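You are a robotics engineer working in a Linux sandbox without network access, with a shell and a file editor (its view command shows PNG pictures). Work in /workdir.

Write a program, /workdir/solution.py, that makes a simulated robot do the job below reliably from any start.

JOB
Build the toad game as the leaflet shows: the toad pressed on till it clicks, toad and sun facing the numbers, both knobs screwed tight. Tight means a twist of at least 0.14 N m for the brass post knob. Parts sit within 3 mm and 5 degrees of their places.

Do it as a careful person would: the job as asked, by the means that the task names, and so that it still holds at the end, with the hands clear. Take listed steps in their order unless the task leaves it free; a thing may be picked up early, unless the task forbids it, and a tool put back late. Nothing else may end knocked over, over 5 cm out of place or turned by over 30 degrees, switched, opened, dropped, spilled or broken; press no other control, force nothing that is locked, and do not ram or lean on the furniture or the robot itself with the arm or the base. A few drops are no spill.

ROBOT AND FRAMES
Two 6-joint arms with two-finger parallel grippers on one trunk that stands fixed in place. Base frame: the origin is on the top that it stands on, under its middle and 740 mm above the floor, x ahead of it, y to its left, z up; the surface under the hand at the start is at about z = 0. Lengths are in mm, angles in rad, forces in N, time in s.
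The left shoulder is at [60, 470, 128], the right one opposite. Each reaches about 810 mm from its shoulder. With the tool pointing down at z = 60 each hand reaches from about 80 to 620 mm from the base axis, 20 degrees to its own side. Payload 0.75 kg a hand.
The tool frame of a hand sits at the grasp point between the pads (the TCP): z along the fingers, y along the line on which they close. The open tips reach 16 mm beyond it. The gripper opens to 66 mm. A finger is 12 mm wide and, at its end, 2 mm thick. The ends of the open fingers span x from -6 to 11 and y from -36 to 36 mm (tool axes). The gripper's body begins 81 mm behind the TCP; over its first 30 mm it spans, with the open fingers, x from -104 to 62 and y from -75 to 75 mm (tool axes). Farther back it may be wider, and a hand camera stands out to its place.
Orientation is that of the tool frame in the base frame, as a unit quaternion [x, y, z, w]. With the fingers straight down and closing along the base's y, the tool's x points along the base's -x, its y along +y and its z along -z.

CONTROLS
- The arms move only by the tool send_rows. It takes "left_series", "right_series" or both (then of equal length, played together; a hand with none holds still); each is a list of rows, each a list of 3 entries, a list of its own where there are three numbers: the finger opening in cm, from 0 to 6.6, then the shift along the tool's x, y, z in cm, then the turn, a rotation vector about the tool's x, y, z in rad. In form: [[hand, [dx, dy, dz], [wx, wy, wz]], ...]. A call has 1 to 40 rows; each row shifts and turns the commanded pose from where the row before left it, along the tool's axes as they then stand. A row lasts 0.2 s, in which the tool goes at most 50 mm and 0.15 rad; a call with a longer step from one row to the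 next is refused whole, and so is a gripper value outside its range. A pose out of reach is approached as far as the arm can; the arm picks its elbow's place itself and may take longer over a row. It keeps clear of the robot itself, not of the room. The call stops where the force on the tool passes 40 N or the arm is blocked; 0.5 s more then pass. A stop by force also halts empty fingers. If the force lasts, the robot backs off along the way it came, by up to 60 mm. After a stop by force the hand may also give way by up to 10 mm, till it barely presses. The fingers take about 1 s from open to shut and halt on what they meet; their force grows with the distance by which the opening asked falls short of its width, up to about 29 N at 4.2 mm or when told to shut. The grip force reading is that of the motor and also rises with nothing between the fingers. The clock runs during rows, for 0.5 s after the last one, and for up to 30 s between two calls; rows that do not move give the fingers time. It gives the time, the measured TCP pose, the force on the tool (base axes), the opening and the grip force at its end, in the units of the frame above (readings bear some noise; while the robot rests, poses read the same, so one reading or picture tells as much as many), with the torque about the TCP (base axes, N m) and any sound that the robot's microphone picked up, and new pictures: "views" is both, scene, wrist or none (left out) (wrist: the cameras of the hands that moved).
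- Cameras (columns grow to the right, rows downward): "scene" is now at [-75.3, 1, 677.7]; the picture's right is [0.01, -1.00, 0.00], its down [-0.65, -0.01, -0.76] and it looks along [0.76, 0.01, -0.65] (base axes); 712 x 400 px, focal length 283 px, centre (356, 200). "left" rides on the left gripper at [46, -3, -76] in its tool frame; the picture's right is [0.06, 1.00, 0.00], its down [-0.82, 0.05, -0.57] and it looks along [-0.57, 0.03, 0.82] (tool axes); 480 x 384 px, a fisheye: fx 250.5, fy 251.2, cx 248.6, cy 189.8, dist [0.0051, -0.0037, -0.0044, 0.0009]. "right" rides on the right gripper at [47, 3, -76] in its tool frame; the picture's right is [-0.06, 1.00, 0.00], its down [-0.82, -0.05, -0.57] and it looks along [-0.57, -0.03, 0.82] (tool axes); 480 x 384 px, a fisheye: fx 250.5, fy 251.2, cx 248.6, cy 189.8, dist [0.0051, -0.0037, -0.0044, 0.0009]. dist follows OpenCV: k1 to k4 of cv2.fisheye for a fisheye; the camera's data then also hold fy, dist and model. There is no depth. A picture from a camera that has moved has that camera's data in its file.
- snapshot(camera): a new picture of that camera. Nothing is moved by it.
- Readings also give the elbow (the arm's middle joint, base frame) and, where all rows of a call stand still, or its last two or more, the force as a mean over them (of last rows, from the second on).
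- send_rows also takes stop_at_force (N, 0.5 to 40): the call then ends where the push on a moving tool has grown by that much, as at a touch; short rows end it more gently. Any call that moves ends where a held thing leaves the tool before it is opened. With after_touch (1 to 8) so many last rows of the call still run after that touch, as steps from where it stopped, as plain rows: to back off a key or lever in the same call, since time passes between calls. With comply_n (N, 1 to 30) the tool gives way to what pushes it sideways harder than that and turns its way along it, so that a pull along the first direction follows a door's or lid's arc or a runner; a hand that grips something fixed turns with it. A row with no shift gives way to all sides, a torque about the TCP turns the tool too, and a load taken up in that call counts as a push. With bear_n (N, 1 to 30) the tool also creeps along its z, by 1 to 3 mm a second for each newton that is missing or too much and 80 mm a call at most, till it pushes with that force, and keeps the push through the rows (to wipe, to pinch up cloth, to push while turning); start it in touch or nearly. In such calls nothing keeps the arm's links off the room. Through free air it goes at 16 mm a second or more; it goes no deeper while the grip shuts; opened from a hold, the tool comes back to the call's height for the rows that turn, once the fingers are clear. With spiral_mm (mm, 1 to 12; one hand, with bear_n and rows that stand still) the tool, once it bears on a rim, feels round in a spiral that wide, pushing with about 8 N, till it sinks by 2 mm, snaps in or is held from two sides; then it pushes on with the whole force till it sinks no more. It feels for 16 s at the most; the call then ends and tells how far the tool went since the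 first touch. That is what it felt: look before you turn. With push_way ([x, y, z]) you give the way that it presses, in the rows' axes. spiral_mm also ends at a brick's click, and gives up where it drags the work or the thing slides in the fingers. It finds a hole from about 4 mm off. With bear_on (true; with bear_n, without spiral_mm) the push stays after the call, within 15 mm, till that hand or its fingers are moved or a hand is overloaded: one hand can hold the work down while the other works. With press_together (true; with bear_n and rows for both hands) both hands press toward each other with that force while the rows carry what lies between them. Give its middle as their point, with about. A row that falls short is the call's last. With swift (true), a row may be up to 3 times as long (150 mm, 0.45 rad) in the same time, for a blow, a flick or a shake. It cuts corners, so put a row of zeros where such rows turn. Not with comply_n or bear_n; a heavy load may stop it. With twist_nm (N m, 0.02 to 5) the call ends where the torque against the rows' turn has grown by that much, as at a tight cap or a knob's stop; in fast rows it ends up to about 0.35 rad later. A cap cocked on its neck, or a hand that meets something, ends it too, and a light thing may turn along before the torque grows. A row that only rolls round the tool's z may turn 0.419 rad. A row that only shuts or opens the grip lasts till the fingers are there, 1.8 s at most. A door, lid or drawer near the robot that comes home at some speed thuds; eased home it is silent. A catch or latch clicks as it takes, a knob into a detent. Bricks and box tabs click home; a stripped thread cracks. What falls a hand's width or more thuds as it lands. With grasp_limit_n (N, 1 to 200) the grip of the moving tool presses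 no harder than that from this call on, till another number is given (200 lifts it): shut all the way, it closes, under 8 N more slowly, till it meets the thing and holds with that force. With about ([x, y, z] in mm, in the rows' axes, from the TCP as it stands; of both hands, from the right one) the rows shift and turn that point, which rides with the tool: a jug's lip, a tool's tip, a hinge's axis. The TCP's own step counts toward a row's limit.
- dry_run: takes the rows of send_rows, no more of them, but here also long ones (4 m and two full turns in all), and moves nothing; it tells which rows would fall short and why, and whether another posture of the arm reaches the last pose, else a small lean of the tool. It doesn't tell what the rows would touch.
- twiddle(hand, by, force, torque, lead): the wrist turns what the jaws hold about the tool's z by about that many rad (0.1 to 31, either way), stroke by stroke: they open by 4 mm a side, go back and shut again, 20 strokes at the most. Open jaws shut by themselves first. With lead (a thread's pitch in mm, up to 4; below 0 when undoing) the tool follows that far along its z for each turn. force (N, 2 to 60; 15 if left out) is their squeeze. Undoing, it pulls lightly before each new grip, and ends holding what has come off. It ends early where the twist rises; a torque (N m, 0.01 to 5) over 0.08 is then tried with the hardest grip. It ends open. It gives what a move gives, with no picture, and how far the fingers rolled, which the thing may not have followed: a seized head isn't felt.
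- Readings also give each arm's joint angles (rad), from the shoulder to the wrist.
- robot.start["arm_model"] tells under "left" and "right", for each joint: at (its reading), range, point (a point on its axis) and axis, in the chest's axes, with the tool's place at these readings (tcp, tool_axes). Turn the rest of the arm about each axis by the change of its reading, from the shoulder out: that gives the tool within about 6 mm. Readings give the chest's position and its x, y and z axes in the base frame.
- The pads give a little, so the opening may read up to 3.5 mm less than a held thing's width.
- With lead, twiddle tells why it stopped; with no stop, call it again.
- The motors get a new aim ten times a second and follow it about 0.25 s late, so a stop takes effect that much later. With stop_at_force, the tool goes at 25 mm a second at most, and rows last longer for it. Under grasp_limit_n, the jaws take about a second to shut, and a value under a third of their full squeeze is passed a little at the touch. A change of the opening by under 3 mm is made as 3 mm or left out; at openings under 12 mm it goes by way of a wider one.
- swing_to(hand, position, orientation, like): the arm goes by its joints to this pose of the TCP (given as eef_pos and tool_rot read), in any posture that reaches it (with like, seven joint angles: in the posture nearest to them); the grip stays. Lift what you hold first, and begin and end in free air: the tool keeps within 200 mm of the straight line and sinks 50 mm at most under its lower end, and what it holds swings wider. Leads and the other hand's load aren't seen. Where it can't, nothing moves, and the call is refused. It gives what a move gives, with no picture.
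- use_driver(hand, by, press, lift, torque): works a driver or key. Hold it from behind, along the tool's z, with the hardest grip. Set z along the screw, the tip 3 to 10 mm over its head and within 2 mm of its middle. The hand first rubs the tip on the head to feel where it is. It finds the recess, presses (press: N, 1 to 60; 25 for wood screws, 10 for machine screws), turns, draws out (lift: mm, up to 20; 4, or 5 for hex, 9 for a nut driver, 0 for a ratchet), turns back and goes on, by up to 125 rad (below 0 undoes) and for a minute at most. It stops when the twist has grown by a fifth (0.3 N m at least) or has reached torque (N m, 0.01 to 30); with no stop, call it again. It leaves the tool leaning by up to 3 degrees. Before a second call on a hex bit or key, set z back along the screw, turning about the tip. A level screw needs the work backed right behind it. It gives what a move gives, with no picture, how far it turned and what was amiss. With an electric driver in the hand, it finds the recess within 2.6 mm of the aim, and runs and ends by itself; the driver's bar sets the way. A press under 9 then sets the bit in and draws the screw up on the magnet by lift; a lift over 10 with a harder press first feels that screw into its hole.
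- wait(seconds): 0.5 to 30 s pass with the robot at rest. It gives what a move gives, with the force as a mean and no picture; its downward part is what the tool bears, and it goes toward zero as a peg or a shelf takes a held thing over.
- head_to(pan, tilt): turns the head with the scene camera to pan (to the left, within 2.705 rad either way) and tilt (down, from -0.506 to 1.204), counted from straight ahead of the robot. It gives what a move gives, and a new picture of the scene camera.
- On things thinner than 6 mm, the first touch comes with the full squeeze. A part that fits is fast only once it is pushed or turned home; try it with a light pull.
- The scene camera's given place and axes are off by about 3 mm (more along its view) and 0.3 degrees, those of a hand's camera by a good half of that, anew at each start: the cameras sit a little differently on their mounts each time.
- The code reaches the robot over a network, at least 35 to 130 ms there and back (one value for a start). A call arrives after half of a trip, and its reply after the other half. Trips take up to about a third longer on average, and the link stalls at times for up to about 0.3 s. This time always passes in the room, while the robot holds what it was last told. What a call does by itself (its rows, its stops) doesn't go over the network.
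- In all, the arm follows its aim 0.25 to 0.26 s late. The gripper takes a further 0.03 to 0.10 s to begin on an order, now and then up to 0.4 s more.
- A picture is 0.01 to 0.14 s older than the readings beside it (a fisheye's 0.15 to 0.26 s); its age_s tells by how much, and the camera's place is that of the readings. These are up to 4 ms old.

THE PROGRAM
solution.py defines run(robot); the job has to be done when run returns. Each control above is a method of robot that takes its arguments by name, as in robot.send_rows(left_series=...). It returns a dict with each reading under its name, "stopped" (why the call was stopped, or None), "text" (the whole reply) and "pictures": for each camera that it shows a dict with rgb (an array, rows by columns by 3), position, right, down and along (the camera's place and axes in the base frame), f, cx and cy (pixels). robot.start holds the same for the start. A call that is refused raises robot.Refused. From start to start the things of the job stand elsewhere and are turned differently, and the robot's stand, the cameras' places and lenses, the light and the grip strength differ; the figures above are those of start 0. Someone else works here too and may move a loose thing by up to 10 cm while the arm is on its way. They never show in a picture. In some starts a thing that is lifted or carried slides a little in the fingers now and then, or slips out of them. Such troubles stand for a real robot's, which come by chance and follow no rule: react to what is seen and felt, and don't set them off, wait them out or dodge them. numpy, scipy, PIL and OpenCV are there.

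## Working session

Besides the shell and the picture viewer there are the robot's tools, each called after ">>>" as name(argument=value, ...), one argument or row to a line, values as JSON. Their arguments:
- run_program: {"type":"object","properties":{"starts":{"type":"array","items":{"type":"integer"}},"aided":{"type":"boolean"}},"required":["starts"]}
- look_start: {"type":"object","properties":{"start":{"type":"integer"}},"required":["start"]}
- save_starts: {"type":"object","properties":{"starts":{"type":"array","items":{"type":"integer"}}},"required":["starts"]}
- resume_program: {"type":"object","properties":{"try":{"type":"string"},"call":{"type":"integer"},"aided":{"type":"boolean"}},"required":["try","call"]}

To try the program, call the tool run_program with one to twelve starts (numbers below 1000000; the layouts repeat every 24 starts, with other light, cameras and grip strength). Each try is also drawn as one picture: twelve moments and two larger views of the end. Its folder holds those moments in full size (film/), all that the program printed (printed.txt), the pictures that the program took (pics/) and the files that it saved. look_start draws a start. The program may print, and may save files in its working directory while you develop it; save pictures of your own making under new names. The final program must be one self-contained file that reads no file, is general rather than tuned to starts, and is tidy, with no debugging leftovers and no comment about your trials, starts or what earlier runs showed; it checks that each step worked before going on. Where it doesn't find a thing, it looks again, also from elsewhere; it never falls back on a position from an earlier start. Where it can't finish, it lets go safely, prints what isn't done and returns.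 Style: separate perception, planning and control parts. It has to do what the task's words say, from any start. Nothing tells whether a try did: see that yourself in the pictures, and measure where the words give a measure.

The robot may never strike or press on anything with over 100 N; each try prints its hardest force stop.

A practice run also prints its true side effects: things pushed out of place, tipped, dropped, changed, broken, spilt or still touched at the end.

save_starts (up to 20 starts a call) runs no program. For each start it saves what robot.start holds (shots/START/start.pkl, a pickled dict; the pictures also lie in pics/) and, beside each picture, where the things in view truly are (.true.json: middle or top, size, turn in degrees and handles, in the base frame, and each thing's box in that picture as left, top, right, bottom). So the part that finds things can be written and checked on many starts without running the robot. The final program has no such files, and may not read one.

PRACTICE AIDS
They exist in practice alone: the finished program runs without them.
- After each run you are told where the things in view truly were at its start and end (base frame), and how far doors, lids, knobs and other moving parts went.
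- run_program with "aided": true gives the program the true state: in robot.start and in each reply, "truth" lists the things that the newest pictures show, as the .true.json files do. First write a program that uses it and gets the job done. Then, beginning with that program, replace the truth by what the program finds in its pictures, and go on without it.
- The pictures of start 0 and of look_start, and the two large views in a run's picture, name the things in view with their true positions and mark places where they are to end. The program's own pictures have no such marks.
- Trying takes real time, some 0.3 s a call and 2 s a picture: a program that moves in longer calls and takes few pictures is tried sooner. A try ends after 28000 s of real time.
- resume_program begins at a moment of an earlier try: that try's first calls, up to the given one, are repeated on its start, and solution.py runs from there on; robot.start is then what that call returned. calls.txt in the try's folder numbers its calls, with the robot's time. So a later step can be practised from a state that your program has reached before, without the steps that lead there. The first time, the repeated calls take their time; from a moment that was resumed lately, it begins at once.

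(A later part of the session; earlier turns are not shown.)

```bash
cd /workdir; ls; wc -l src/*.py tools/*.py; cat src/a_geometry.py
```

```text
pics
runs
shots
solution.py
src
start0
tools
view
   255 src/a_geometry.py
   192 src/b_models.py
   325 src/c_vision.py
    93 src/d_scene.py
   135 src/e_kinematics.py
    17 tools/crop.py
    48 tools/dev.py
    33 tools/kin.py
    10 tools/m1.py
    29 tools/m2.py
    14 tools/m3.py
    27 tools/m4.py
    13 tools/m5.py
     9 tools/m6.py
    24 tools/m7.py
    15 tools/m8.py
    16 tools/mont.py
   134 tools/mv.py
   250 tools/old_geometry.py
   204 tools/old_vision.py
    15 tools/plot.py
     7 tools/t1.py
    16 tools/t2.py
     9 tools/t3.py
    13 tools/t4.py
     4 tools/t5.py
    29 tools/t6.py
    25 tools/t7.py
    21 tools/t8.py
    13 tools/tab.py
  1995 total
import functools
import itertools
import math

import cv2
import numpy as np
from scipy import ndimage
from scipy.spatial import ConvexHull
from scipy.spatial.distance import cdist
from scipy.spatial.transform import Rotation

# =============================================================================
# GEOMETRY: poses are 4 x 4 matrices, lengths are mm, angles rad
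# =============================================================================
DEG = math.pi / 180
EX, EY, EZ = np.eye(3)


def unit(v):
    v = np.asarray(v, float)
    return v / np.maximum(np.linalg.norm(v, axis=-1, keepdims=True), 1e-12)


def norm(v):
    return float(np.linalg.norm(v))


def wrap(angle, period=2 * math.pi):
    return (angle + period / 2) % period - period / 2


def pose(rotation=None, position=None):
    T = np.eye(4)
    if rotation is not None:
        T[:3, :3] = rotation
    if position is not None:
        T[:3, 3] = position
    return T


def shift(x=0.0, y=0.0, z=0.0):
    return pose(position=(x, y, z))


def rotation(vector):
    return cv2.Rodrigues(np.asarray(vector, float).reshape(3, 1))[0]


def rotvec(R):
    return Rotation.from_matrix(R[:3, :3]).as_rotvec()


def turn(axis, angle):
    """The pose that turns about a unit axis; a stack of them for a row of angles."""
    angle, cross = np.asarray(angle, float)[..., None, None], np.zeros((4, 4))
    cross[:3, :3] = np.cross(np.eye(3), axis)
    return np.eye(4) + np.sin(angle) * cross + (1 - np.cos(angle)) * (cross @ cross)


def flat(x, y, yaw, z=0.0):
    """An upright pose."""
    return shift(x, y, z) @ turn(EZ, yaw)


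def inv(T):
    back = np.array(T, float)
    back[..., :3, :3] = np.swapaxes(T[..., :3, :3], -1, -2)
    back[..., :3, 3:] = -back[..., :3, :3] @ T[..., :3, 3:]
    return back


def apply(T, points):
    """The points moved by a pose, or by each of a stack of poses."""
    return np.asarray(points, float) @ np.swapaxes(T[..., :3, :3], -1, -2) + (T[:, None, :3, 3] if T.ndim > 2 else T[:3, 3])


def moved(T, vector):
    """T shifted along the axes of the frame that it is given in."""
    return pose(T[:3, :3], T[:3, 3] + vector)


def yaw_of(T):
    return math.atan2(T[1, 0] - T[0, 1], T[0, 0] + T[1, 1])


def tilt_of(T):
    return math.acos(np.clip(T[2, 2], -1, 1))


def step_pose(step):
    """The pose of a small step: three shifts, then a rotation vector."""
    return pose(rotation(step[3:]), step[:3])


def step_between(A, B):
    """The step, in the axes of A, that leads from A to B."""
    D = inv(A) @ B
    return np.r_[D[:3, 3], rotvec(D)]


def blend(A, B, share):
    return A @ step_pose(step_between(A, B) * share)


def gap_between(A, B):
    step = step_between(A, B)
    return norm(step[:3]), norm(step[3:])


class Solid:
    """A convex body, given by its corners in the frame `place`, in which its bounding box is taken too."""

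    def __init__(self, corners, colour, place=np.eye(4), edges=True):
        low, high = np.min(corners, axis=0), np.max(corners, axis=0)
        self.box_pose, self.box_half = place @ pose(position=(low + high) / 2), (high - low) / 2
        self.corners = apply(place, corners)
        self.colour, self.has_edges = colour, edges
        self.hull = ConvexHull(self.corners)
        _, first = np.unique(self.hull.equations.round(4) + 0.0, axis=0, return_index=True)
        self.planes = self.hull.equations[first]
        self.centre = (self.corners.min(0) + self.corners.max(0)) / 2
        self.radius = np.linalg.norm(self.corners - self.centre, axis=1).max()

    def depth(self, points):
        """Below zero inside; outside, a lower bound of the distance."""
        return (points @ self.planes[:, :3].T + self.planes[:, 3]).max(-1)

    def creases(self):
        """Each edge as its two ends and the normals of its two faces."""
        hull = self.hull
        for i, others in enumerate(hull.neighbors):
            for k, j in enumerate(others):
                a, b = hull.equations[i, :3], hull.equations[j, :3]
                if i < j and a @ b < 0.9999:
                    p, q = self.corners[np.delete(hull.simplices[i], k)]
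                    yield p, q, a, b

    def skin(self, spacing):
        """Points spread evenly over the faces, with their normals."""
        a, b, c = self.corners[self.hull.simplices].transpose(1, 0, 2)
        area = np.cumsum(np.linalg.norm(np.cross(b - a, c - a), axis=1) / 2)
        k = np.arange(int(area[-1] / spacing ** 2) + 1)
        face = np.searchsorted(area, (k + 0.5) / len(k) * area[-1])
        u, v = np.sqrt((0.5 + k * 0.7548777) % 1)[:, None], ((0.5 + k * 0.5698403) % 1)[:, None]
        return (1 - u) * a[face] + u * (1 - v) * b[face] + u * v * c[face], self.hull.equations[face, :3]

    def crossing(self, eye, rays):
        """Where the rays eye + t * ray enter and leave."""
        slope = rays @ self.planes[:, :3].T
        height = self.planes[:, :3] @ eye + self.planes[:, 3]
        t = -height / np.where(np.abs(slope) < 1e-9, 1e-9, slope)
        entering = slope <= -1e-9
        return np.where(entering, t, -np.inf).max(1), np.where(entering, np.inf, t).min(1)


def box(xs, ys, zs, colour, **options):
    return Solid(list(itertools.product(xs, ys, zs)), colour, **options)


def prism(outline, ys, colour, **options):
    """A convex outline in x and z, drawn out along y."""
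    return Solid([(x, y, z) for x, z in outline for y in ys], colour, **options)


def ring(radius, sides):
    angles = np.arange(sides) * 2 * math.pi / sides
    return radius * np.c_[np.cos(angles), np.sin(angles)]


def lathe(profile, colour, place=np.eye(4), sides=24, stretch=1.0, **options):
    """A convex body of revolution about z; the profile lists radius and height."""
    corners = [(x, y, z) for radius, z in profile for x, y in ring(radius, sides)]
    return Solid(np.multiply(corners, stretch), colour, place, **options)


def ellipsoid(radii, colour, place):
    profile = [(math.cos(a), math.sin(a)) for a in np.linspace(-1.35, 1.35, 8)]
    return lathe(profile, colour, place, sides=16, stretch=radii)


class Shape:
    """A thing made of convex solids, with the points that vision and planning work on.

    Edge points have a direction and two face normals; a soft edge shows only as an outline.
    Holes are round and go through along z: x, y, radius, bottom, top.
    """

    def __init__(self, solids, spacing=2.0, holes=(), symmetries=()):
        self.solids, self.holes, self.spacing = solids, holes, spacing
        self.symmetries = [np.eye(4), *symmetries]
        self.corners = np.vstack([solid.corners for solid in solids])
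        self.low, self.high = self.corners.min(0), self.corners.max(0)
        self.centre = (self.low + self.high) / 2
        self.radius = np.linalg.norm(self.corners - self.centre, axis=1).max()
        self.box_poses = np.array([solid.box_pose for solid in solids])
        self.box_halves = np.array([solid.box_half for solid in solids])
        self._sample_edges()
        self._sample_skin()

    def depth(self, points):
        depth = np.min([solid.depth(points) for solid in self.solids], axis=0)
        for x, y, radius, _, _ in self.holes:
            depth = np.maximum(depth, radius - np.hypot(points[:, 0] - x, points[:, 1] - y))
        return depth

    def _sample_edges(self):
        rows = [np.zeros((0, 13))]
        for solid in self.solids:
            for p, q, a, b in solid.creases() if solid.has_edges else ():
                count = max(1, round(norm(q - p) / self.spacing))
                along = (np.arange(count)[:, None] + 0.5) / count
                rest = np.r_[unit(q - p), a, b, norm(q - p) / count]
                rows.append(np.c_[p + along * (q - p), np.tile(rest, (count, 1))])
        rows = np.vstack(rows)
        point, a, b = rows[:, :3], rows[:, 6:9], rows[:, 9:12]
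        across = unit(a - b)
        beside_a, beside_b = (self.depth(point + 0.1 * n + 0.2 * side * across) < 0 for n, side in ((a, 1), (b, -1)))
        beyond = self.depth(point + 0.15 * unit(a + b)) < 0
        free = ~beside_a & ~beside_b & ~beyond
        inner = beyond & (beside_a != beside_b)
        rows[inner & beside_a, 6:9] = rows[inner & beside_a, 9:12]
        rows[inner & beside_b, 9:12] = rows[inner & beside_b, 6:9]
        soft = np.sum(a * b, axis=1) > math.cos(35 * DEG)
        rows = np.c_[rows, soft & free][free | inner]
        for x, y, radius, _, top in self.holes:
            out = np.c_[ring(1, round(6.3 * radius / self.spacing)), np.zeros(round(6.3 * radius / self.spacing))]
            rest = np.tile([self.spacing, 0], (len(out), 1))
            rows = np.vstack([rows, np.c_[out * radius + (x, y, top), np.cross(EZ, out), np.tile(EZ, (len(out), 1)), -out, rest]])
        self.point, self.direction, self.normal_a, self.normal_b = (rows[:, k:k + 3] for k in (0, 3, 6, 9))
        self.length, self.soft = rows[:, 12], rows[:, 13] > 0

    def _sample_skin(self):
        parts = [(*solid.skin(2 * self.spacing), solid.colour) for solid in self.solids]
        points, normals = np.vstack([p[0] for p in parts]), np.vstack([p[1] for p in parts])
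        colours = np.concatenate([[p[2]] * len(p[0]) for p in parts])
        outer = (self.depth(points + 0.2 * normals) > 0) & (self.depth(points - 0.2 * normals) < 0)
        self.skin, self.skin_normal, self.skin_colour = points[outer], normals[outer], colours[outer]

    def hit(self, eye, rays):
        """The least t at which each ray eye + t * ray meets the shape; inf where it misses."""
        nearest = np.full(len(rays), np.inf)
        ways = unit(rays)

        def passing(body, index):
            offset = body.centre - eye
            return index[offset @ offset - np.maximum(ways[index] @ offset, 0) ** 2 < body.radius ** 2]

        close = passing(self, np.arange(len(rays)))
        for solid in self.solids if len(close) else ():
            near = passing(solid, close)
            if len(near):
                enter, leave = solid.crossing(eye, rays[near])
                met = (enter < leave) & (leave > 0)
                nearest[near[met]] = np.minimum(nearest[near[met]], enter[met])
        return nearest
```

```bash
cd /workdir; cat src/b_models.py
```

```text
# =============================================================================
# MODELS: each thing stands on z = 0 of its own frame; the game's front is -y
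# =============================================================================
SIGNS = (1, -1)
HALF_TURN = turn(EZ, math.pi)
FLOOR_Z, LEDGE_Z, WALL_Z, POST_Z, STUD_Z = 8.0, 56.0, 64.0, 104.0, 117.0
TRAY_Z, RIM_Z, DECK_REST_Z = 5.0, 12.0, 23.0
POSTS = [np.array([122.0 * a, 98.0 * b]) for a in SIGNS for b in SIGNS]
RACKS = {"sun board": (122,), "side board": (76, 30), "divider": (-16, -62)}


def cabinet_shape():
    def wood(xs, ys, zs, side=1):
        return box(np.multiply(xs, side), ys, zs, "wood")

    solids = [wood((-100, 100), (-78, 78), (0, FLOOR_Z)), wood((-134, 134), (86.2, 110), (0, WALL_Z)),
              wood((-110.2, 110.2), (78, 86.2), (0, LEDGE_Z)), wood((-110.2, 110.2), (-110, -78), (0, 28)),
              wood((-110.2, 110.2), (-110, -86.2), (LEDGE_Z, WALL_Z))]
    upper = (WALL_Z, POST_Z)
    for side in SIGNS:
        solids += [wood(*ranges, side) for ranges in (
            ((110.2, 134), (-110, 86.2), (0, WALL_Z)), ((100, 110.2), (-86.2, 78), (0, LEDGE_Z)),
            ((110.2, 118.5), (86.2, 95.6), upper), ((125.5, 134), (86.2, 94), upper),
            ((117, 134), (94, 110), upper), ((110.2, 117), (102.6, 110), upper),
            ((110.2, 118.5), (-94, -86.2), upper), ((125.5, 134), (-94, -86.2), upper), ((110.2, 134), (-110, -94), upper))]
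        for rib in ((26, 30.6), (39.6, 44)):
            solids += [wood(rib, (68.4, 78), (FLOOR_Z, 48), side), wood(rib, (-78, -68.4), (FLOOR_Z, 28), side)]
        solids.append(lathe([(2.8, POST_Z), (2.8, STUD_Z - 1.5), (1.8, STUD_Z - 0.5)], "brass", shift(124.6 * side, 101), sides=12))
    return Shape(solids, 2.5)


def deck_shape():
    peg = [(a * half, 30 + b * half, z) for a in SIGNS for b in SIGNS for half, z in ((7, 8), (7, 18.2), (5.7, 19.8))]
    solids = [box((-109, 109), (-85, 85), (0, 8), "green"), Solid(peg, "brass")]
    for side in SIGNS:
        solids += [lathe([(2.9, 8), (2.9, 15.8), (1.9, 17)], "brass", shift(x * side, -45), sides=12) for x in (44, 96)]
        xs = (21.5 * side, 25.5 * side)
        solids.append(box(xs, (-54, -36), (8, 23.2), "brass"))
        prong = ((3.1, 23.2), (9, 23.2), (9, 33.8), (5.9, 33.8), (3.1, 28.5))
        solids += [Solid([(x, y * half - 45, z) for x in xs for y, z in prong], "brass") for half in SIGNS]
    holes = [(70 * a, 45 * b, 15.8, 0, 8) for a in SIGNS for b in SIGNS] + [(0, -45, 17.7, 0, 8)]
    return Shape(solids, 2.0, holes)


def board_shape(length, height, colour, dome=None, prints=()):
    solids = [box((-length / 2, length / 2), (-3, 3), (0, height), colour), *prints]
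    if dome:
        outline = [(dome[0] * math.cos(a), height + dome[1] * math.sin(a)) for a in np.linspace(0, math.pi, 25)]
        solids.append(prism(outline, (-3, 3), colour))
    return Shape(solids, 2.0, symmetries=() if prints else [HALF_TURN])


def toad_shape():
    def brass(radii, x, y, z, pitch=0.0):
        return ellipsoid(radii, "brass", shift(x, y, z) @ turn(EX, pitch))

    solids = [lathe([(20, 0), (20, 12)], "brass"), brass((17, 22, 15), 0, 2, 27, -0.5), brass((16, 14, 8), 0, -12, 45, -0.5)]
    for side in SIGNS:
        solids += [brass((6, 13, 7), 17 * side, 6, 18), brass((4, 4, 4), 9 * side, -10, 53)]
    return Shape(solids, 1.5)


def wheel_shape():
    hub = shift(z=11)
    solids = [lathe([(2.5, -31), (2.5, 31)], "chrome", hub @ turn(EY, math.pi / 2), sides=12)]
    solids += [box((-19, 19), (-14.3, 14.3), (-1.25, 1.25), "yellow", place=hub @ turn(EX, side * math.pi / 4)) for side in SIGNS]
    rolls = [hub @ turn(EX, k * math.pi / 2) @ inv(hub) for k in range(4)]
    return Shape(solids, 1.5, symmetries=rolls[1:] + [HALF_TURN @ roll for roll in rolls])


def bridge_shape():
    solids = [lathe([(7.2, 0), (7.2, 11)], "chrome", shift(26 * side), sides=16) for side in SIGNS]
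    angles = np.linspace(0, math.pi, 13)
    for a, b in zip(angles, angles[1:]):
        outline = [((26 + k) * math.cos(t), 11 + (24.5 + k) * math.sin(t)) for t in (a, b) for k in (-1.5, 1.5)]
        solids.append(prism(outline, (-4.5, 4.5), "chrome"))
    return Shape(solids, 1.5, symmetries=[HALF_TURN])


def knob_shape():
    dome = [(12.3 * math.cos(a), 12 + 6.3 * math.sin(a)) for a in np.linspace(0, 1.35, 5)]
    return Shape([lathe([(13.1, 0), (13.1, 12)], "brass"), lathe(dome, "brass")], 1.5)


def tray_shape(extras):
    def outline(inset):
        return [(a * 116 + (14 - inset) * math.cos(t), b * 136 + (14 - inset) * math.sin(t))
                for k, (a, b) in enumerate(((1, 1), (-1, 1), (-1, -1), (1, -1))) for t in (k + np.linspace(0, 1, 3)) * math.pi / 2]

    outer, inner = outline(0), outline(3)
    solids = [Solid([(x, y, z) for x, y in inner for z in (0, TRAY_Z)], "grey", edges=False)]
    for k in range(len(outer)):
        solids.append(Solid([(*rim[j], z) for rim in (outer, inner) for j in (k - 1, k) for z in (0, RIM_Z)], "grey"))
    return Shape(solids + extras, 4.0)


def leaflet_shape():
    solids = [box((-210, 210), (-96, 96), (0, 1.5), "paper"),
              box((-210, 210), (-1, 1), (0, 302), "paper", place=shift(0, -92, 2) @ turn(EX, -29.6 * DEG))]
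    for side in SIGNS:
        strut = [(126 * side + t, y, z) for t in SIGNS for y, z in ((-88, 1.5), (84, 1.5), (28, 208))]
        solids.append(Solid(strut, "paper"))
    return Shape(solids, 6.0)


def finger_solids(opening):
    """Both fingers in the tool frame."""
    def inner(z):
        return 0.1 * (14 - z)

    sections = ((14, (1, 11.3), 1.3), (-15, (-9, 17.6), 9), (-40, (-17.8, 22.6), 14.5), (-57, (-23, 22.6), 16))
    blade = [(x, inner(z) + t, z) for z, xs, thickness in sections for x in xs for t in (0, thickness)]
    lobe = [(20.5 + x, inner(z - 52) + t, z - 52) for x, z in ring(9.3, 12) for t in (0, 16.5)]
    root = [(x, y, z) for x in (-16, 21.4) for z in (-80, -58) for y in (inner(z), 25)]
    return [Solid(np.add(corners, (0, opening / 2, 0)) * (1, side, 1), "dark", edges=corners is blade)
            for corners in (blade, lobe, root) for side in SIGNS]


@functools.cache
def hand_shape(opening):
    body = [((-22, 28), (-72, 72), (-112, -80)), ((-30, 24), (-30, 30), (-225, -112)), ((-104, -30), (-23, 23), (-148, -104))]
    return Shape(finger_solids(opening) + [box(*ranges, "dark", edges=False) for ranges in body], 3.0)


SUN = lathe([(18.5, 3), (18.5, 3.05)], "yellow", shift(z=57.5) @ turn(EX, math.pi / 2))
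LUGS = [box((54 * a, 66 * a), (y + 3.6 * b, y + 9.6 * b), (TRAY_Z, 17), "pale")
        for ys in RACKS.values() for y in ys for a in SIGNS for b in SIGNS]
SHAPES = {
    "cabinet": cabinet_shape(), "deck": deck_shape(), "toad": toad_shape(), "wheel": wheel_shape(),
    "bridge": bridge_shape(), "knob": knob_shape(), "leaflet": leaflet_shape(),
    "divider": board_shape(154, 46, "pale"), "side board": board_shape(186, 40, "red", (50, 14)),
    "sun board": board_shape(232, 40, "cream", (72, 66), [SUN]),
    "board tray": tray_shape(LUGS), "deck tray": tray_shape([]),
}

# The leaflet's steps in their order, with the places in the cabinet's frame.
STEPS = [
    ("divider", [flat(35 * side, 0, math.pi / 2, FLOOR_Z) for side in SIGNS]),
    ("deck", [shift(z=LEDGE_Z)]),
    ("toad", [shift(0, 30, WALL_Z)]),
    ("wheel", [shift(0, -45, LEDGE_Z + 14.8)]),
    ("bridge", [shift(70 * side, -45, WALL_Z) for side in SIGNS]),
    ("sun board", [shift(0, 99.1, WALL_Z)]),
    ("side board", [flat(122 * side, 0, math.pi / 2, WALL_Z) for side in SIGNS]),
    ("knob", [shift(124.6 * side, 101, POST_Z) for side in SIGNS]),
]

UPPER_ARM_SHAPE = Shape([box((-24, 24), (-24, 24), (0, 300), "dark", edges=False), box((-30, 90), (-42, 42), (265, 335), "dark", edges=False)], 30)
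FOREARM_SHAPE = Shape([box((-half, half), (-half, half), zs, "dark", edges=False) for half, zs in ((38, (0, 80)), (24, (80, 190)), (38, (190, 330)))], 30)
OPEN = 66.0
UPPER_ARM, FOREARM, HAND = (60.0, 0.0, 300.0), 300.0, 199.7
JOINT_AXES = (EZ, EY, EY, EZ, EY, EZ)
JOINT_LOW = np.array([-2.9, -1.7, 0.6, -2.9, 0.2, -2.92])
JOINT_HIGH = np.array([2.9, 1.15, 2.95, 2.9, 2.1, 2.92])
JOINT_WEIGHT = np.array([550.0, 500.0, 400.0, 200.0, 220.0, 110.0])


class Linkage:
    """The kinematics of one arm; all methods take stacks of joint vectors or poses too."""

    def __init__(self, shoulder):
        self.shoulder = np.asarray(shoulder, float)
        mirror = -np.sign(shoulder[1])
        self.signs = np.array([mirror, 1, 1, mirror, 1, mirror])
        self.lengths = [pose(position=p) for p in (shoulder, 0 * EZ, UPPER_ARM, FOREARM * EZ, 0 * EZ, 0 * EZ)]

    def frames(self, q):
        T, frames = np.eye(4), []
        for k, axis in enumerate(JOINT_AXES):
            T = T @ self.lengths[k] @ turn(axis, self.signs[k] * q[..., k])
            frames.append(T)
        return frames + [T @ shift(z=HAND)]

    def tool(self, q):
        return self.frames(q)[-1]

    def joints(self, T, limited=True):
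        """The elbow-up joint angles for tool poses; nan where there are none."""
        R = T[..., :3, :3]
        wrist = T[..., :3, 3] - HAND * R[..., 2] - self.shoulder
        upper, knee = norm(UPPER_ARM), math.atan2(UPPER_ARM[0], UPPER_ARM[2])
        cosine = (np.sum(wrist ** 2, axis=-1) - upper ** 2 - FOREARM ** 2) / (2 * upper * FOREARM)
        bend = np.arccos(np.clip(cosine, -1, 1))
        heading = np.arctan2(wrist[..., 1], wrist[..., 0])
        lean = (np.arctan2(np.hypot(wrist[..., 0], wrist[..., 1]), wrist[..., 2])
                - np.arctan2(FOREARM * np.sin(bend), upper + FOREARM * np.cos(bend)))
        M = (turn(EY, -lean - bend) @ turn(EZ, -heading))[..., :3, :3] @ R
        q = self.signs * np.stack([heading, lean - knee, bend + knee, np.arctan2(M[..., 1, 2], M[..., 0, 2]),
                                   np.arccos(np.clip(M[..., 2, 2], -1, 1)), np.arctan2(M[..., 2, 1], -M[..., 2, 0])], axis=-1)
        if limited:
            q[np.any((q < JOINT_LOW) | (q > JOINT_HIGH), axis=-1)] = np.nan
        return q
```

```bash
cd /workdir; cat src/c_vision.py
```

```text
# =============================================================================
# PERCEPTION: pictures, and models fitted to their edges and colours
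# =============================================================================
# Ranges of log(red / green), log(blue / green) and log(green), each taken relative to the table top.
COLOURS = {
    "wood": ((0.11, 0.62), (-0.6, 0.15), (-4.0, -0.25)), "pale": ((0.06, 0.5), (-0.6, -0.04), (-2.0, 0.4)),
    "red": ((0.5, 2.5), (-0.6, 0.35), (-4.0, 0.0)), "green": ((-1.2, -0.25), (-0.5, 0.15), (-3.0, 0.3)),
    "brass": ((-0.1, 0.45), (-3.0, -0.33), (-2.5, 0.5)), "yellow": ((-0.1, 0.3), (-3.0, -0.38), (-1.6, 0.5)),
    "cream": ((-0.06, 0.12), (-0.25, 0.06), (-1.1, 0.5)), "grey": ((-0.2, 0.0), (0.07, 0.32), (-1.2, 0.2)),
}


class Picture:
    """One picture with its lens; points are given in the camera's frame (right, down, along)."""

    def __init__(self, data):
        self.rgb = np.asarray(data["rgb"])
        self.height, self.width = self.rgb.shape[:2]
        self.focal = np.array([data["f"], data.get("fy", data["f"])], float)
        self.middle = np.array([data["cx"], data["cy"]], float) - 0.5
        self.lens = np.asarray(data["dist"], float) if data.get("model") == "fisheye" else None
        axes = Rotation.from_matrix(np.c_[data["right"], data["down"], data["along"]]).as_matrix()
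        self.reported = pose(axes, data["position"])
        tone = np.sqrt(self.rgb.astype(np.float32) / 255 + 0.02)
        self.tone = cv2.GaussianBlur(tone, (0, 0), 0.6)
        self.white = np.array([190.0, 172.0, 140.0])
        self._maps = {}

    def colour_map(self, colour):
        """How well each pixel fits a colour, from 0 to 1."""
        if colour not in self._maps:
            red, green, blue = np.log((cv2.GaussianBlur(self.rgb.astype(np.float32), (0, 0), 0.7) + 2) / self.white).T
            fits = [np.clip(0.5 + np.minimum(value - low, high - value) / fade, 0, 1)
                    for value, (low, high), fade in zip((red - green, blue - green, green), COLOURS[colour], (0.08, 0.1, 0.3))]
            self._maps[colour] = np.ascontiguousarray(np.prod(fits, axis=0).T, np.float32)
        return self._maps[colour]

    def edge_maps(self, blur):
        """For eight directions, by how much each pixel is more of an edge than its surroundings."""
        if blur not in self._maps:
            smooth = cv2.GaussianBlur(self.tone, (0, 0), 0.6)
            gx, gy = (cv2.Sobel(smooth, cv2.CV_32F, dx, 1 - dx, scale=1 / 8) for dx in (1, 0))
            xx, xy, yy = (gx * gx).mean(2), (gx * gy).mean(2), (gy * gy).mean(2)
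            angle, strength = 0.5 * np.arctan2(2 * xy, xx - yy), (xx + yy) / (xx + yy + 0.015 ** 2)
            layers = [(strength * np.cos(angle - k * math.pi / 8) ** 8).astype(np.float32) for k in range(8)]
            self._maps[blur] = np.array([cv2.GaussianBlur(a, (0, 0), blur) - cv2.GaussianBlur(a, (0, 0), 3 * blur + 2) for a in layers]) * blur
        return self._maps[blur]

    def _bend(self, angle):
        k, square = self.lens, angle * angle
        return angle * (1 + square * (k[0] + square * (k[1] + square * (k[2] + square * k[3]))))

    def project(self, points):
        if self.lens is None:
            return points[..., :2] / np.maximum(points[..., 2:], 1.0) * self.focal + self.middle
        side = np.maximum(np.hypot(points[..., 0], points[..., 1]), 1e-9)
        bent = self._bend(np.minimum(np.arctan2(side, points[..., 2]), 1.7))
        return points[..., :2] * (bent / side)[..., None] * self.focal + self.middle

    def rays(self, pixels):
        plane = (np.asarray(pixels, float) - self.middle) / self.focal
        if self.lens is None:
            return unit(np.concatenate([plane, np.ones_like(plane[..., :1])], axis=-1))
        bent = np.maximum(np.linalg.norm(plane, axis=-1, keepdims=True), 1e-9)
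        angle = bent.copy()
        for _ in range(4):
            angle += bent - self._bend(angle)
        return np.concatenate([plane / bent * np.sin(angle), np.cos(angle)], axis=-1)

    def slopes(self, points):
        """How the pixels change with the points: n x 2 x 3."""
        here = self.project(points)
        return np.stack([(self.project(points + 0.01 * axis) - here) / 0.01 for axis in np.eye(3)], axis=-1)

    def grid(self, step):
        """Every so many pixels, as rows by columns by 2."""
        return np.stack(np.meshgrid(np.arange(0, self.width, step), np.arange(0, self.height, step)), axis=-1) + (step - 1) / 2

    def contains(self, pixels, margin=3):
        inside = np.all((pixels >= margin) & (pixels <= np.array([self.width, self.height]) - 1 - margin), axis=-1)
        if self.lens is None:
            return inside
        return inside & (np.linalg.norm(pixels - self.middle, axis=-1) < 262 - margin)


def lookup(image, pixels):
    """The image at the pixels (... x 2), interpolated."""
    grid = pixels.reshape(-1, 2).astype(np.float32)
    count = len(grid)
    grid = np.resize(grid, (count // 512 + 1, 512, 2)) if count else np.zeros((1, 512, 2), np.float32)
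    values = cv2.remap(image, grid, None, cv2.INTER_LINEAR, borderMode=cv2.BORDER_REPLICATE)
    return values.reshape(-1, *image.shape[2:])[:count].reshape(pixels.shape[:-1] + image.shape[2:])


class Link:
    """A pose that a fit may change; it is drawn back to its home."""

    def __init__(self, T):
        self.T, self.home = T.copy(), T.copy()
        self.covariance = np.zeros((6, 6))

    def set(self, T):
        self.T, self.home = T.copy(), T.copy()


def chain_pose(chain):
    return functools.reduce(np.matmul, [link.T for link in chain], np.eye(4))


class Item:
    """A shape at the end of a chain of links."""

    def __init__(self, shape, chain):
        self.shape, self.chain = shape, list(chain)

    @property
    def T(self):
        return chain_pose(self.chain)


class View:
    """A picture, the chain of links to its camera, the items that may show in it, and where it is blind."""

    def __init__(self, picture, chain, items=(), blind=None):
        self.picture, self.chain, self.items = picture, list(chain), list(items)
        self.blind = np.zeros((picture.height, picture.width), np.uint8) if blind is None else blind

    @property
    def T(self):
        return chain_pose(self.chain)

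    def pixels(self, points):
        return self.picture.project(apply(inv(self.T), points))

    def first_hits(self, rays, without=()):
        """For rays from the camera (base axes), how many of their lengths away the nearest item lies."""
        eye, nearest = self.T[:3, 3], np.full(len(rays), np.inf)
        for item in self.items:
            if item not in without:
                back = inv(item.T)
                nearest = np.minimum(nearest, item.shape.hit(apply(back, eye), rays @ back[:3, :3].T))
        return nearest

    def in_sight(self, points):
        """Which points of the base frame the picture shows."""
        local = apply(inv(self.T), points)
        pixels = self.picture.project(local)
        shown = self.picture.contains(pixels) & (local[:, 2] > 5) & (lookup(self.blind, pixels) == 0)
        rays = points[shown] - self.T[:3, 3]
        shown[shown] = self.first_hits(rays) > 1 - 0.6 / np.linalg.norm(rays, axis=1)
        return shown

    def depth_map(self, without=(), step=3):
        """How far each pixel sees; 0 where the picture is blind."""
        grid = self.picture.grid(step)
        depth = self.first_hits(self.picture.rays(grid.reshape(-1, 2)) @ self.T[:3, :3].T, without).reshape(grid.shape[:2])
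        depth = np.where(self.picture.contains(grid), depth, 0).repeat(step, 0).repeat(step, 1)
        return np.where(self.blind, 0, depth[:self.picture.height, :self.picture.width])

    def edges(self, item):
        """The item's visible edge points: their index and the number of pixels that each stands for."""
        shape = item.shape
        to_camera = inv(self.T) @ item.T
        sight = unit(inv(to_camera)[:3, 3] - shape.point)
        a, b = np.sum(sight * shape.normal_a, axis=1), np.sum(sight * shape.normal_b, axis=1)
        index = np.flatnonzero(np.where(shape.soft, a * b < 0, (a > 0) | (b > 0)))
        index = index[self.in_sight(apply(item.T, shape.point[index] + 0.1 * (shape.normal_a[index] + shape.normal_b[index])))]
        ends = [self.picture.project(apply(to_camera, shape.point[index] + k * shape.direction[index])) for k in (0, 1)]
        return index, np.linalg.norm(ends[1] - ends[0], axis=1) * shape.length[index]

    def colour_share(self, item):
        """How well the item's visible skin has its colours, and how many pixels it covers."""
        shape, T = item.shape, item.T
        stride = len(shape.skin) // 600 + 1
        skin, normal, colours = shape.skin[::stride], shape.skin_normal[::stride], shape.skin_colour[::stride]
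        sight = apply(inv(T), self.T[:3, 3]) - skin
        facing = np.sum(unit(sight) * normal, axis=1)
        shown = (facing > 0.15) & np.isin(colours, list(COLOURS))
        shown[shown] = self.in_sight(apply(T, skin[shown] + 0.3 * normal[shown]))
        area = stride * facing * (2 * shape.spacing * self.picture.focal[0]) ** 2 / np.sum(sight ** 2, axis=1)
        pixels = self.pixels(apply(T, skin))
        good = sum(area[mine] @ lookup(self.picture.colour_map(colour), pixels[mine])
                   for colour in set(colours[shown]) for mine in [shown & (colours == colour)])
        return good / max(area[shown].sum(), 1e-9), area[shown].sum()


class EdgeMatch:
    """The edges of a picture that lie near the edge points of one item."""
    CANDIDATES = 4

    def __init__(self, view, item):
        self.view, self.item = view, item
        self.index, self.span = view.edges(item)
        self.points = item.shape.point[self.index]

    def seek(self, reach):
        view = self.view
        to_camera = inv(view.T) @ self.item.T
        self.origin = view.picture.project(apply(to_camera, self.points))
        tangent = unit(view.picture.project(apply(to_camera, self.points + self.item.shape.direction[self.index])) - self.origin)
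        self.normal = np.c_[-tangent[:, 1], tangent[:, 0]]
        offsets = np.arange(-reach - 1.5, reach + 1.6, 0.5)
        line = self.origin[:, None] + offsets[:, None] * self.normal[:, None]
        profile = sum(lookup(view.picture.tone, line + k * tangent[:, None]) for k in (-1.5, 0, 1.5)) / 3
        slope = np.sqrt(np.mean((profile[:, 2:] - profile[:, :-2]) ** 2, axis=2))
        before, here, after = slope[:, :-2], slope[:, 1:-1], slope[:, 2:]
        strength = np.where((here > before) & (here >= after), here, 0)
        place = offsets[2:-2] + 0.25 * (before - after) / np.minimum(before - 2 * here + after, -1e-9)
        best = np.argsort(-strength, axis=1)[:, :self.CANDIDATES]
        strength = np.take_along_axis(strength, best, 1)
        self.offset = np.where(strength > 0, np.take_along_axis(place, best, 1), 0)
        self.trust = strength ** 2 / (strength ** 2 + 0.012 ** 2) * np.sqrt(np.minimum(strength / 0.05, 1))

    def residuals(self, spread):
        """For each point: the way to the edge in pixels, how much it counts, and the point in the camera's frame."""
        local = apply(inv(self.view.T) @ self.item.T, self.points)
        misses = self.offset - np.sum((self.view.picture.project(local) - self.origin) * self.normal, axis=1)[:, None]
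        shares = self.trust * np.exp(-0.5 * (misses / spread) ** 2)
        total = shares.sum(1)
        return (shares * misses).sum(1) / (total + 1e-9), total / (total + 0.15), local

    def borne_out(self):
        """The length in pixels of the item's edges that the picture bears out."""
        return float(self.residuals(0.7)[1] @ self.span) / 0.87


def link_slopes(chain, sign, world, pull, columns, jacobian):
    """Adds how the residuals change with each free link of a chain."""
    T = np.eye(4)
    for link in chain:
        T = T @ link.T
        if link in columns:
            rows = np.c_[pull @ T[:3, :3], np.cross(world - T[:3, 3], pull) @ T[:3, :3]]
            jacobian[:, columns[link]:columns[link] + 6] += sign * rows


COARSE_FIT, FINE_FIT = (4.0, 2.8, 1.8, 1.1, 0.7), (2.0, 1.1, 0.7)


def fit(sightings, free, spreads=FINE_FIT):
    """Moves the free links so that the items' edges meet those in the pictures.

    Sightings pair a view with an item; `free` tells for each link how far it may stray from its home,
    in mm and in degrees about its own axes. The spreads are the pixel tolerances of the rounds.
    """
    columns = {link: 6 * k for k, link in enumerate(free)}
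    stiffness = np.concatenate([np.r_[np.broadcast_to(mm, 3), np.broadcast_to(deg, 3) * DEG] for mm, deg in free.values()]) ** -2.0
    for k, spread in enumerate(spreads):
        if k == 0 or spread == 1.1:
            matches = [EdgeMatch(view, item) for view, item in sightings]
        for match in matches:
            match.seek(math.ceil(2.5 * spread))
        for _ in range(3):
            hessian = np.diag(stiffness)
            push = stiffness * np.concatenate([step_between(link.T, link.home) for link in free])
            for match in matches:
                if not len(match.points):
                    continue
                miss, share, local = match.residuals(spread)
                camera = match.view.T
                pull = np.einsum("ni,nij->nj", match.normal, match.view.picture.slopes(local)) @ camera[:3, :3].T
                jacobian = np.zeros((len(miss), len(push)))
                link_slopes(match.item.chain, 1, apply(camera, local), pull, columns, jacobian)
                link_slopes(match.view.chain, -1, apply(camera, local), pull, columns, jacobian)
                weighted = jacobian.T * (share * match.span / (10 * spread ** 2))
                hessian += weighted @ jacobian
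                push += weighted @ miss
            covariance = np.linalg.inv(hessian)
            step = covariance @ push
            for link, column in columns.items():
                link.T = link.T @ step_pose(step[column:column + 6])
                link.covariance = covariance[column:column + 6, column:column + 6]
    return matches


def support(matches):
    """The share of the visible edges that the pictures bear out; little that is visible counts for little."""
    return sum(match.borne_out() for match in matches) / (sum(match.span.sum() for match in matches) + 12)


def pose_scores(picture, depth, shape, poses, count, blur):
    """For poses of a shape in the camera's frame: the sums of its edge and colour fits, and of their weights."""
    def seen(points):
        local = apply(poses, points).astype(np.float32)
        pixels = picture.project(local)
        column = np.clip(pixels[..., 0] + 0.5, 0, picture.width - 1).astype(int)
        row = np.clip(pixels[..., 1] + 0.5, 0, picture.height - 1).astype(int)
        return local, pixels, row, column, (local[..., 2] > 5) & (np.linalg.norm(local, axis=-1) < depth[row, column] + 5)

    def facing(points, normals):
        return eyes @ normals.T - np.sum(points * normals, axis=1)

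    eyes, random, sums = inv(poses)[:, :3, 3], np.random.default_rng(0), np.zeros((4, len(poses)))
    odds = shape.length * np.where(shape.soft, 0.5, 1)
    k = random.choice(len(odds), count * (4 if shape.soft.mean() > 0.5 else 1), p=odds / odds.sum())
    local, pixels, row, column, shown = seen(shape.point[k])
    a, b = facing(shape.point[k], shape.normal_a[k]), facing(shape.point[k], shape.normal_b[k])
    weight = shown * np.where(shape.soft[k], 2.0 * (a * b < 0), (a > 0) | (b > 0))
    along = picture.project(local + shape.direction[k] @ np.swapaxes(poses[:, :3, :3], 1, 2)) - pixels
    layer = np.round(np.arctan2(along[..., 1], along[..., 0]) * 8 / math.pi + 4).astype(int) % 8
    sums[0], sums[1] = np.sum(weight * picture.edge_maps(blur)[layer, row, column], axis=1), weight.sum(1)
    for colour in set(shape.skin_colour) & set(COLOURS):
        mine = np.flatnonzero(shape.skin_colour == colour)
        k = random.choice(mine, math.ceil(count * len(mine) / len(shape.skin)))
        _, _, row, column, shown = seen(shape.skin[k])
        weight = shown * np.maximum(facing(shape.skin[k], shape.skin_normal[k]), 0) / np.linalg.norm(eyes, axis=1)[:, None]
        sums[2] += np.sum(weight * picture.colour_map(colour)[row, column], axis=1)
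        sums[3] += weight.sum(1)
    return sums


def best_poses(views, item, poses, keep, blur=1.6):
    """Those of many poses of an item that suit the views best, no two of them alike."""
    shape, depths = item.shape, [view.depth_map([item]) for view in views]
    for count, survivors in ((24, len(poses) // 12 + 300), (90, 300), (400, 300)):
        sums = np.hstack([sum(pose_scores(view.picture, depth, shape, inv(view.T) @ poses[k:k + 1500], count, blur)
                              for view, depth in zip(views, depths)) for k in range(0, len(poses), 1500)])
        scores = sums[0] / (sums[1] + 0.08 * count) + 0.8 * sums[2] / (sums[3] + 0.02 * count)
        poses = poses[np.argsort(-scores)[:survivors]]
    chosen, corners = [], np.array(list(itertools.product(*zip(shape.low, shape.high))))
    while len(poses) and len(chosen) < keep:
        chosen.append(poses[0])
        apart = np.min([np.linalg.norm(apply(poses, corners) - apply(poses[0] @ S, corners), axis=-1).max(1) for S in shape.symmetries], axis=0)
        poses = poses[apart > 5 + 0.08 * shape.radius]
    return chosen
```

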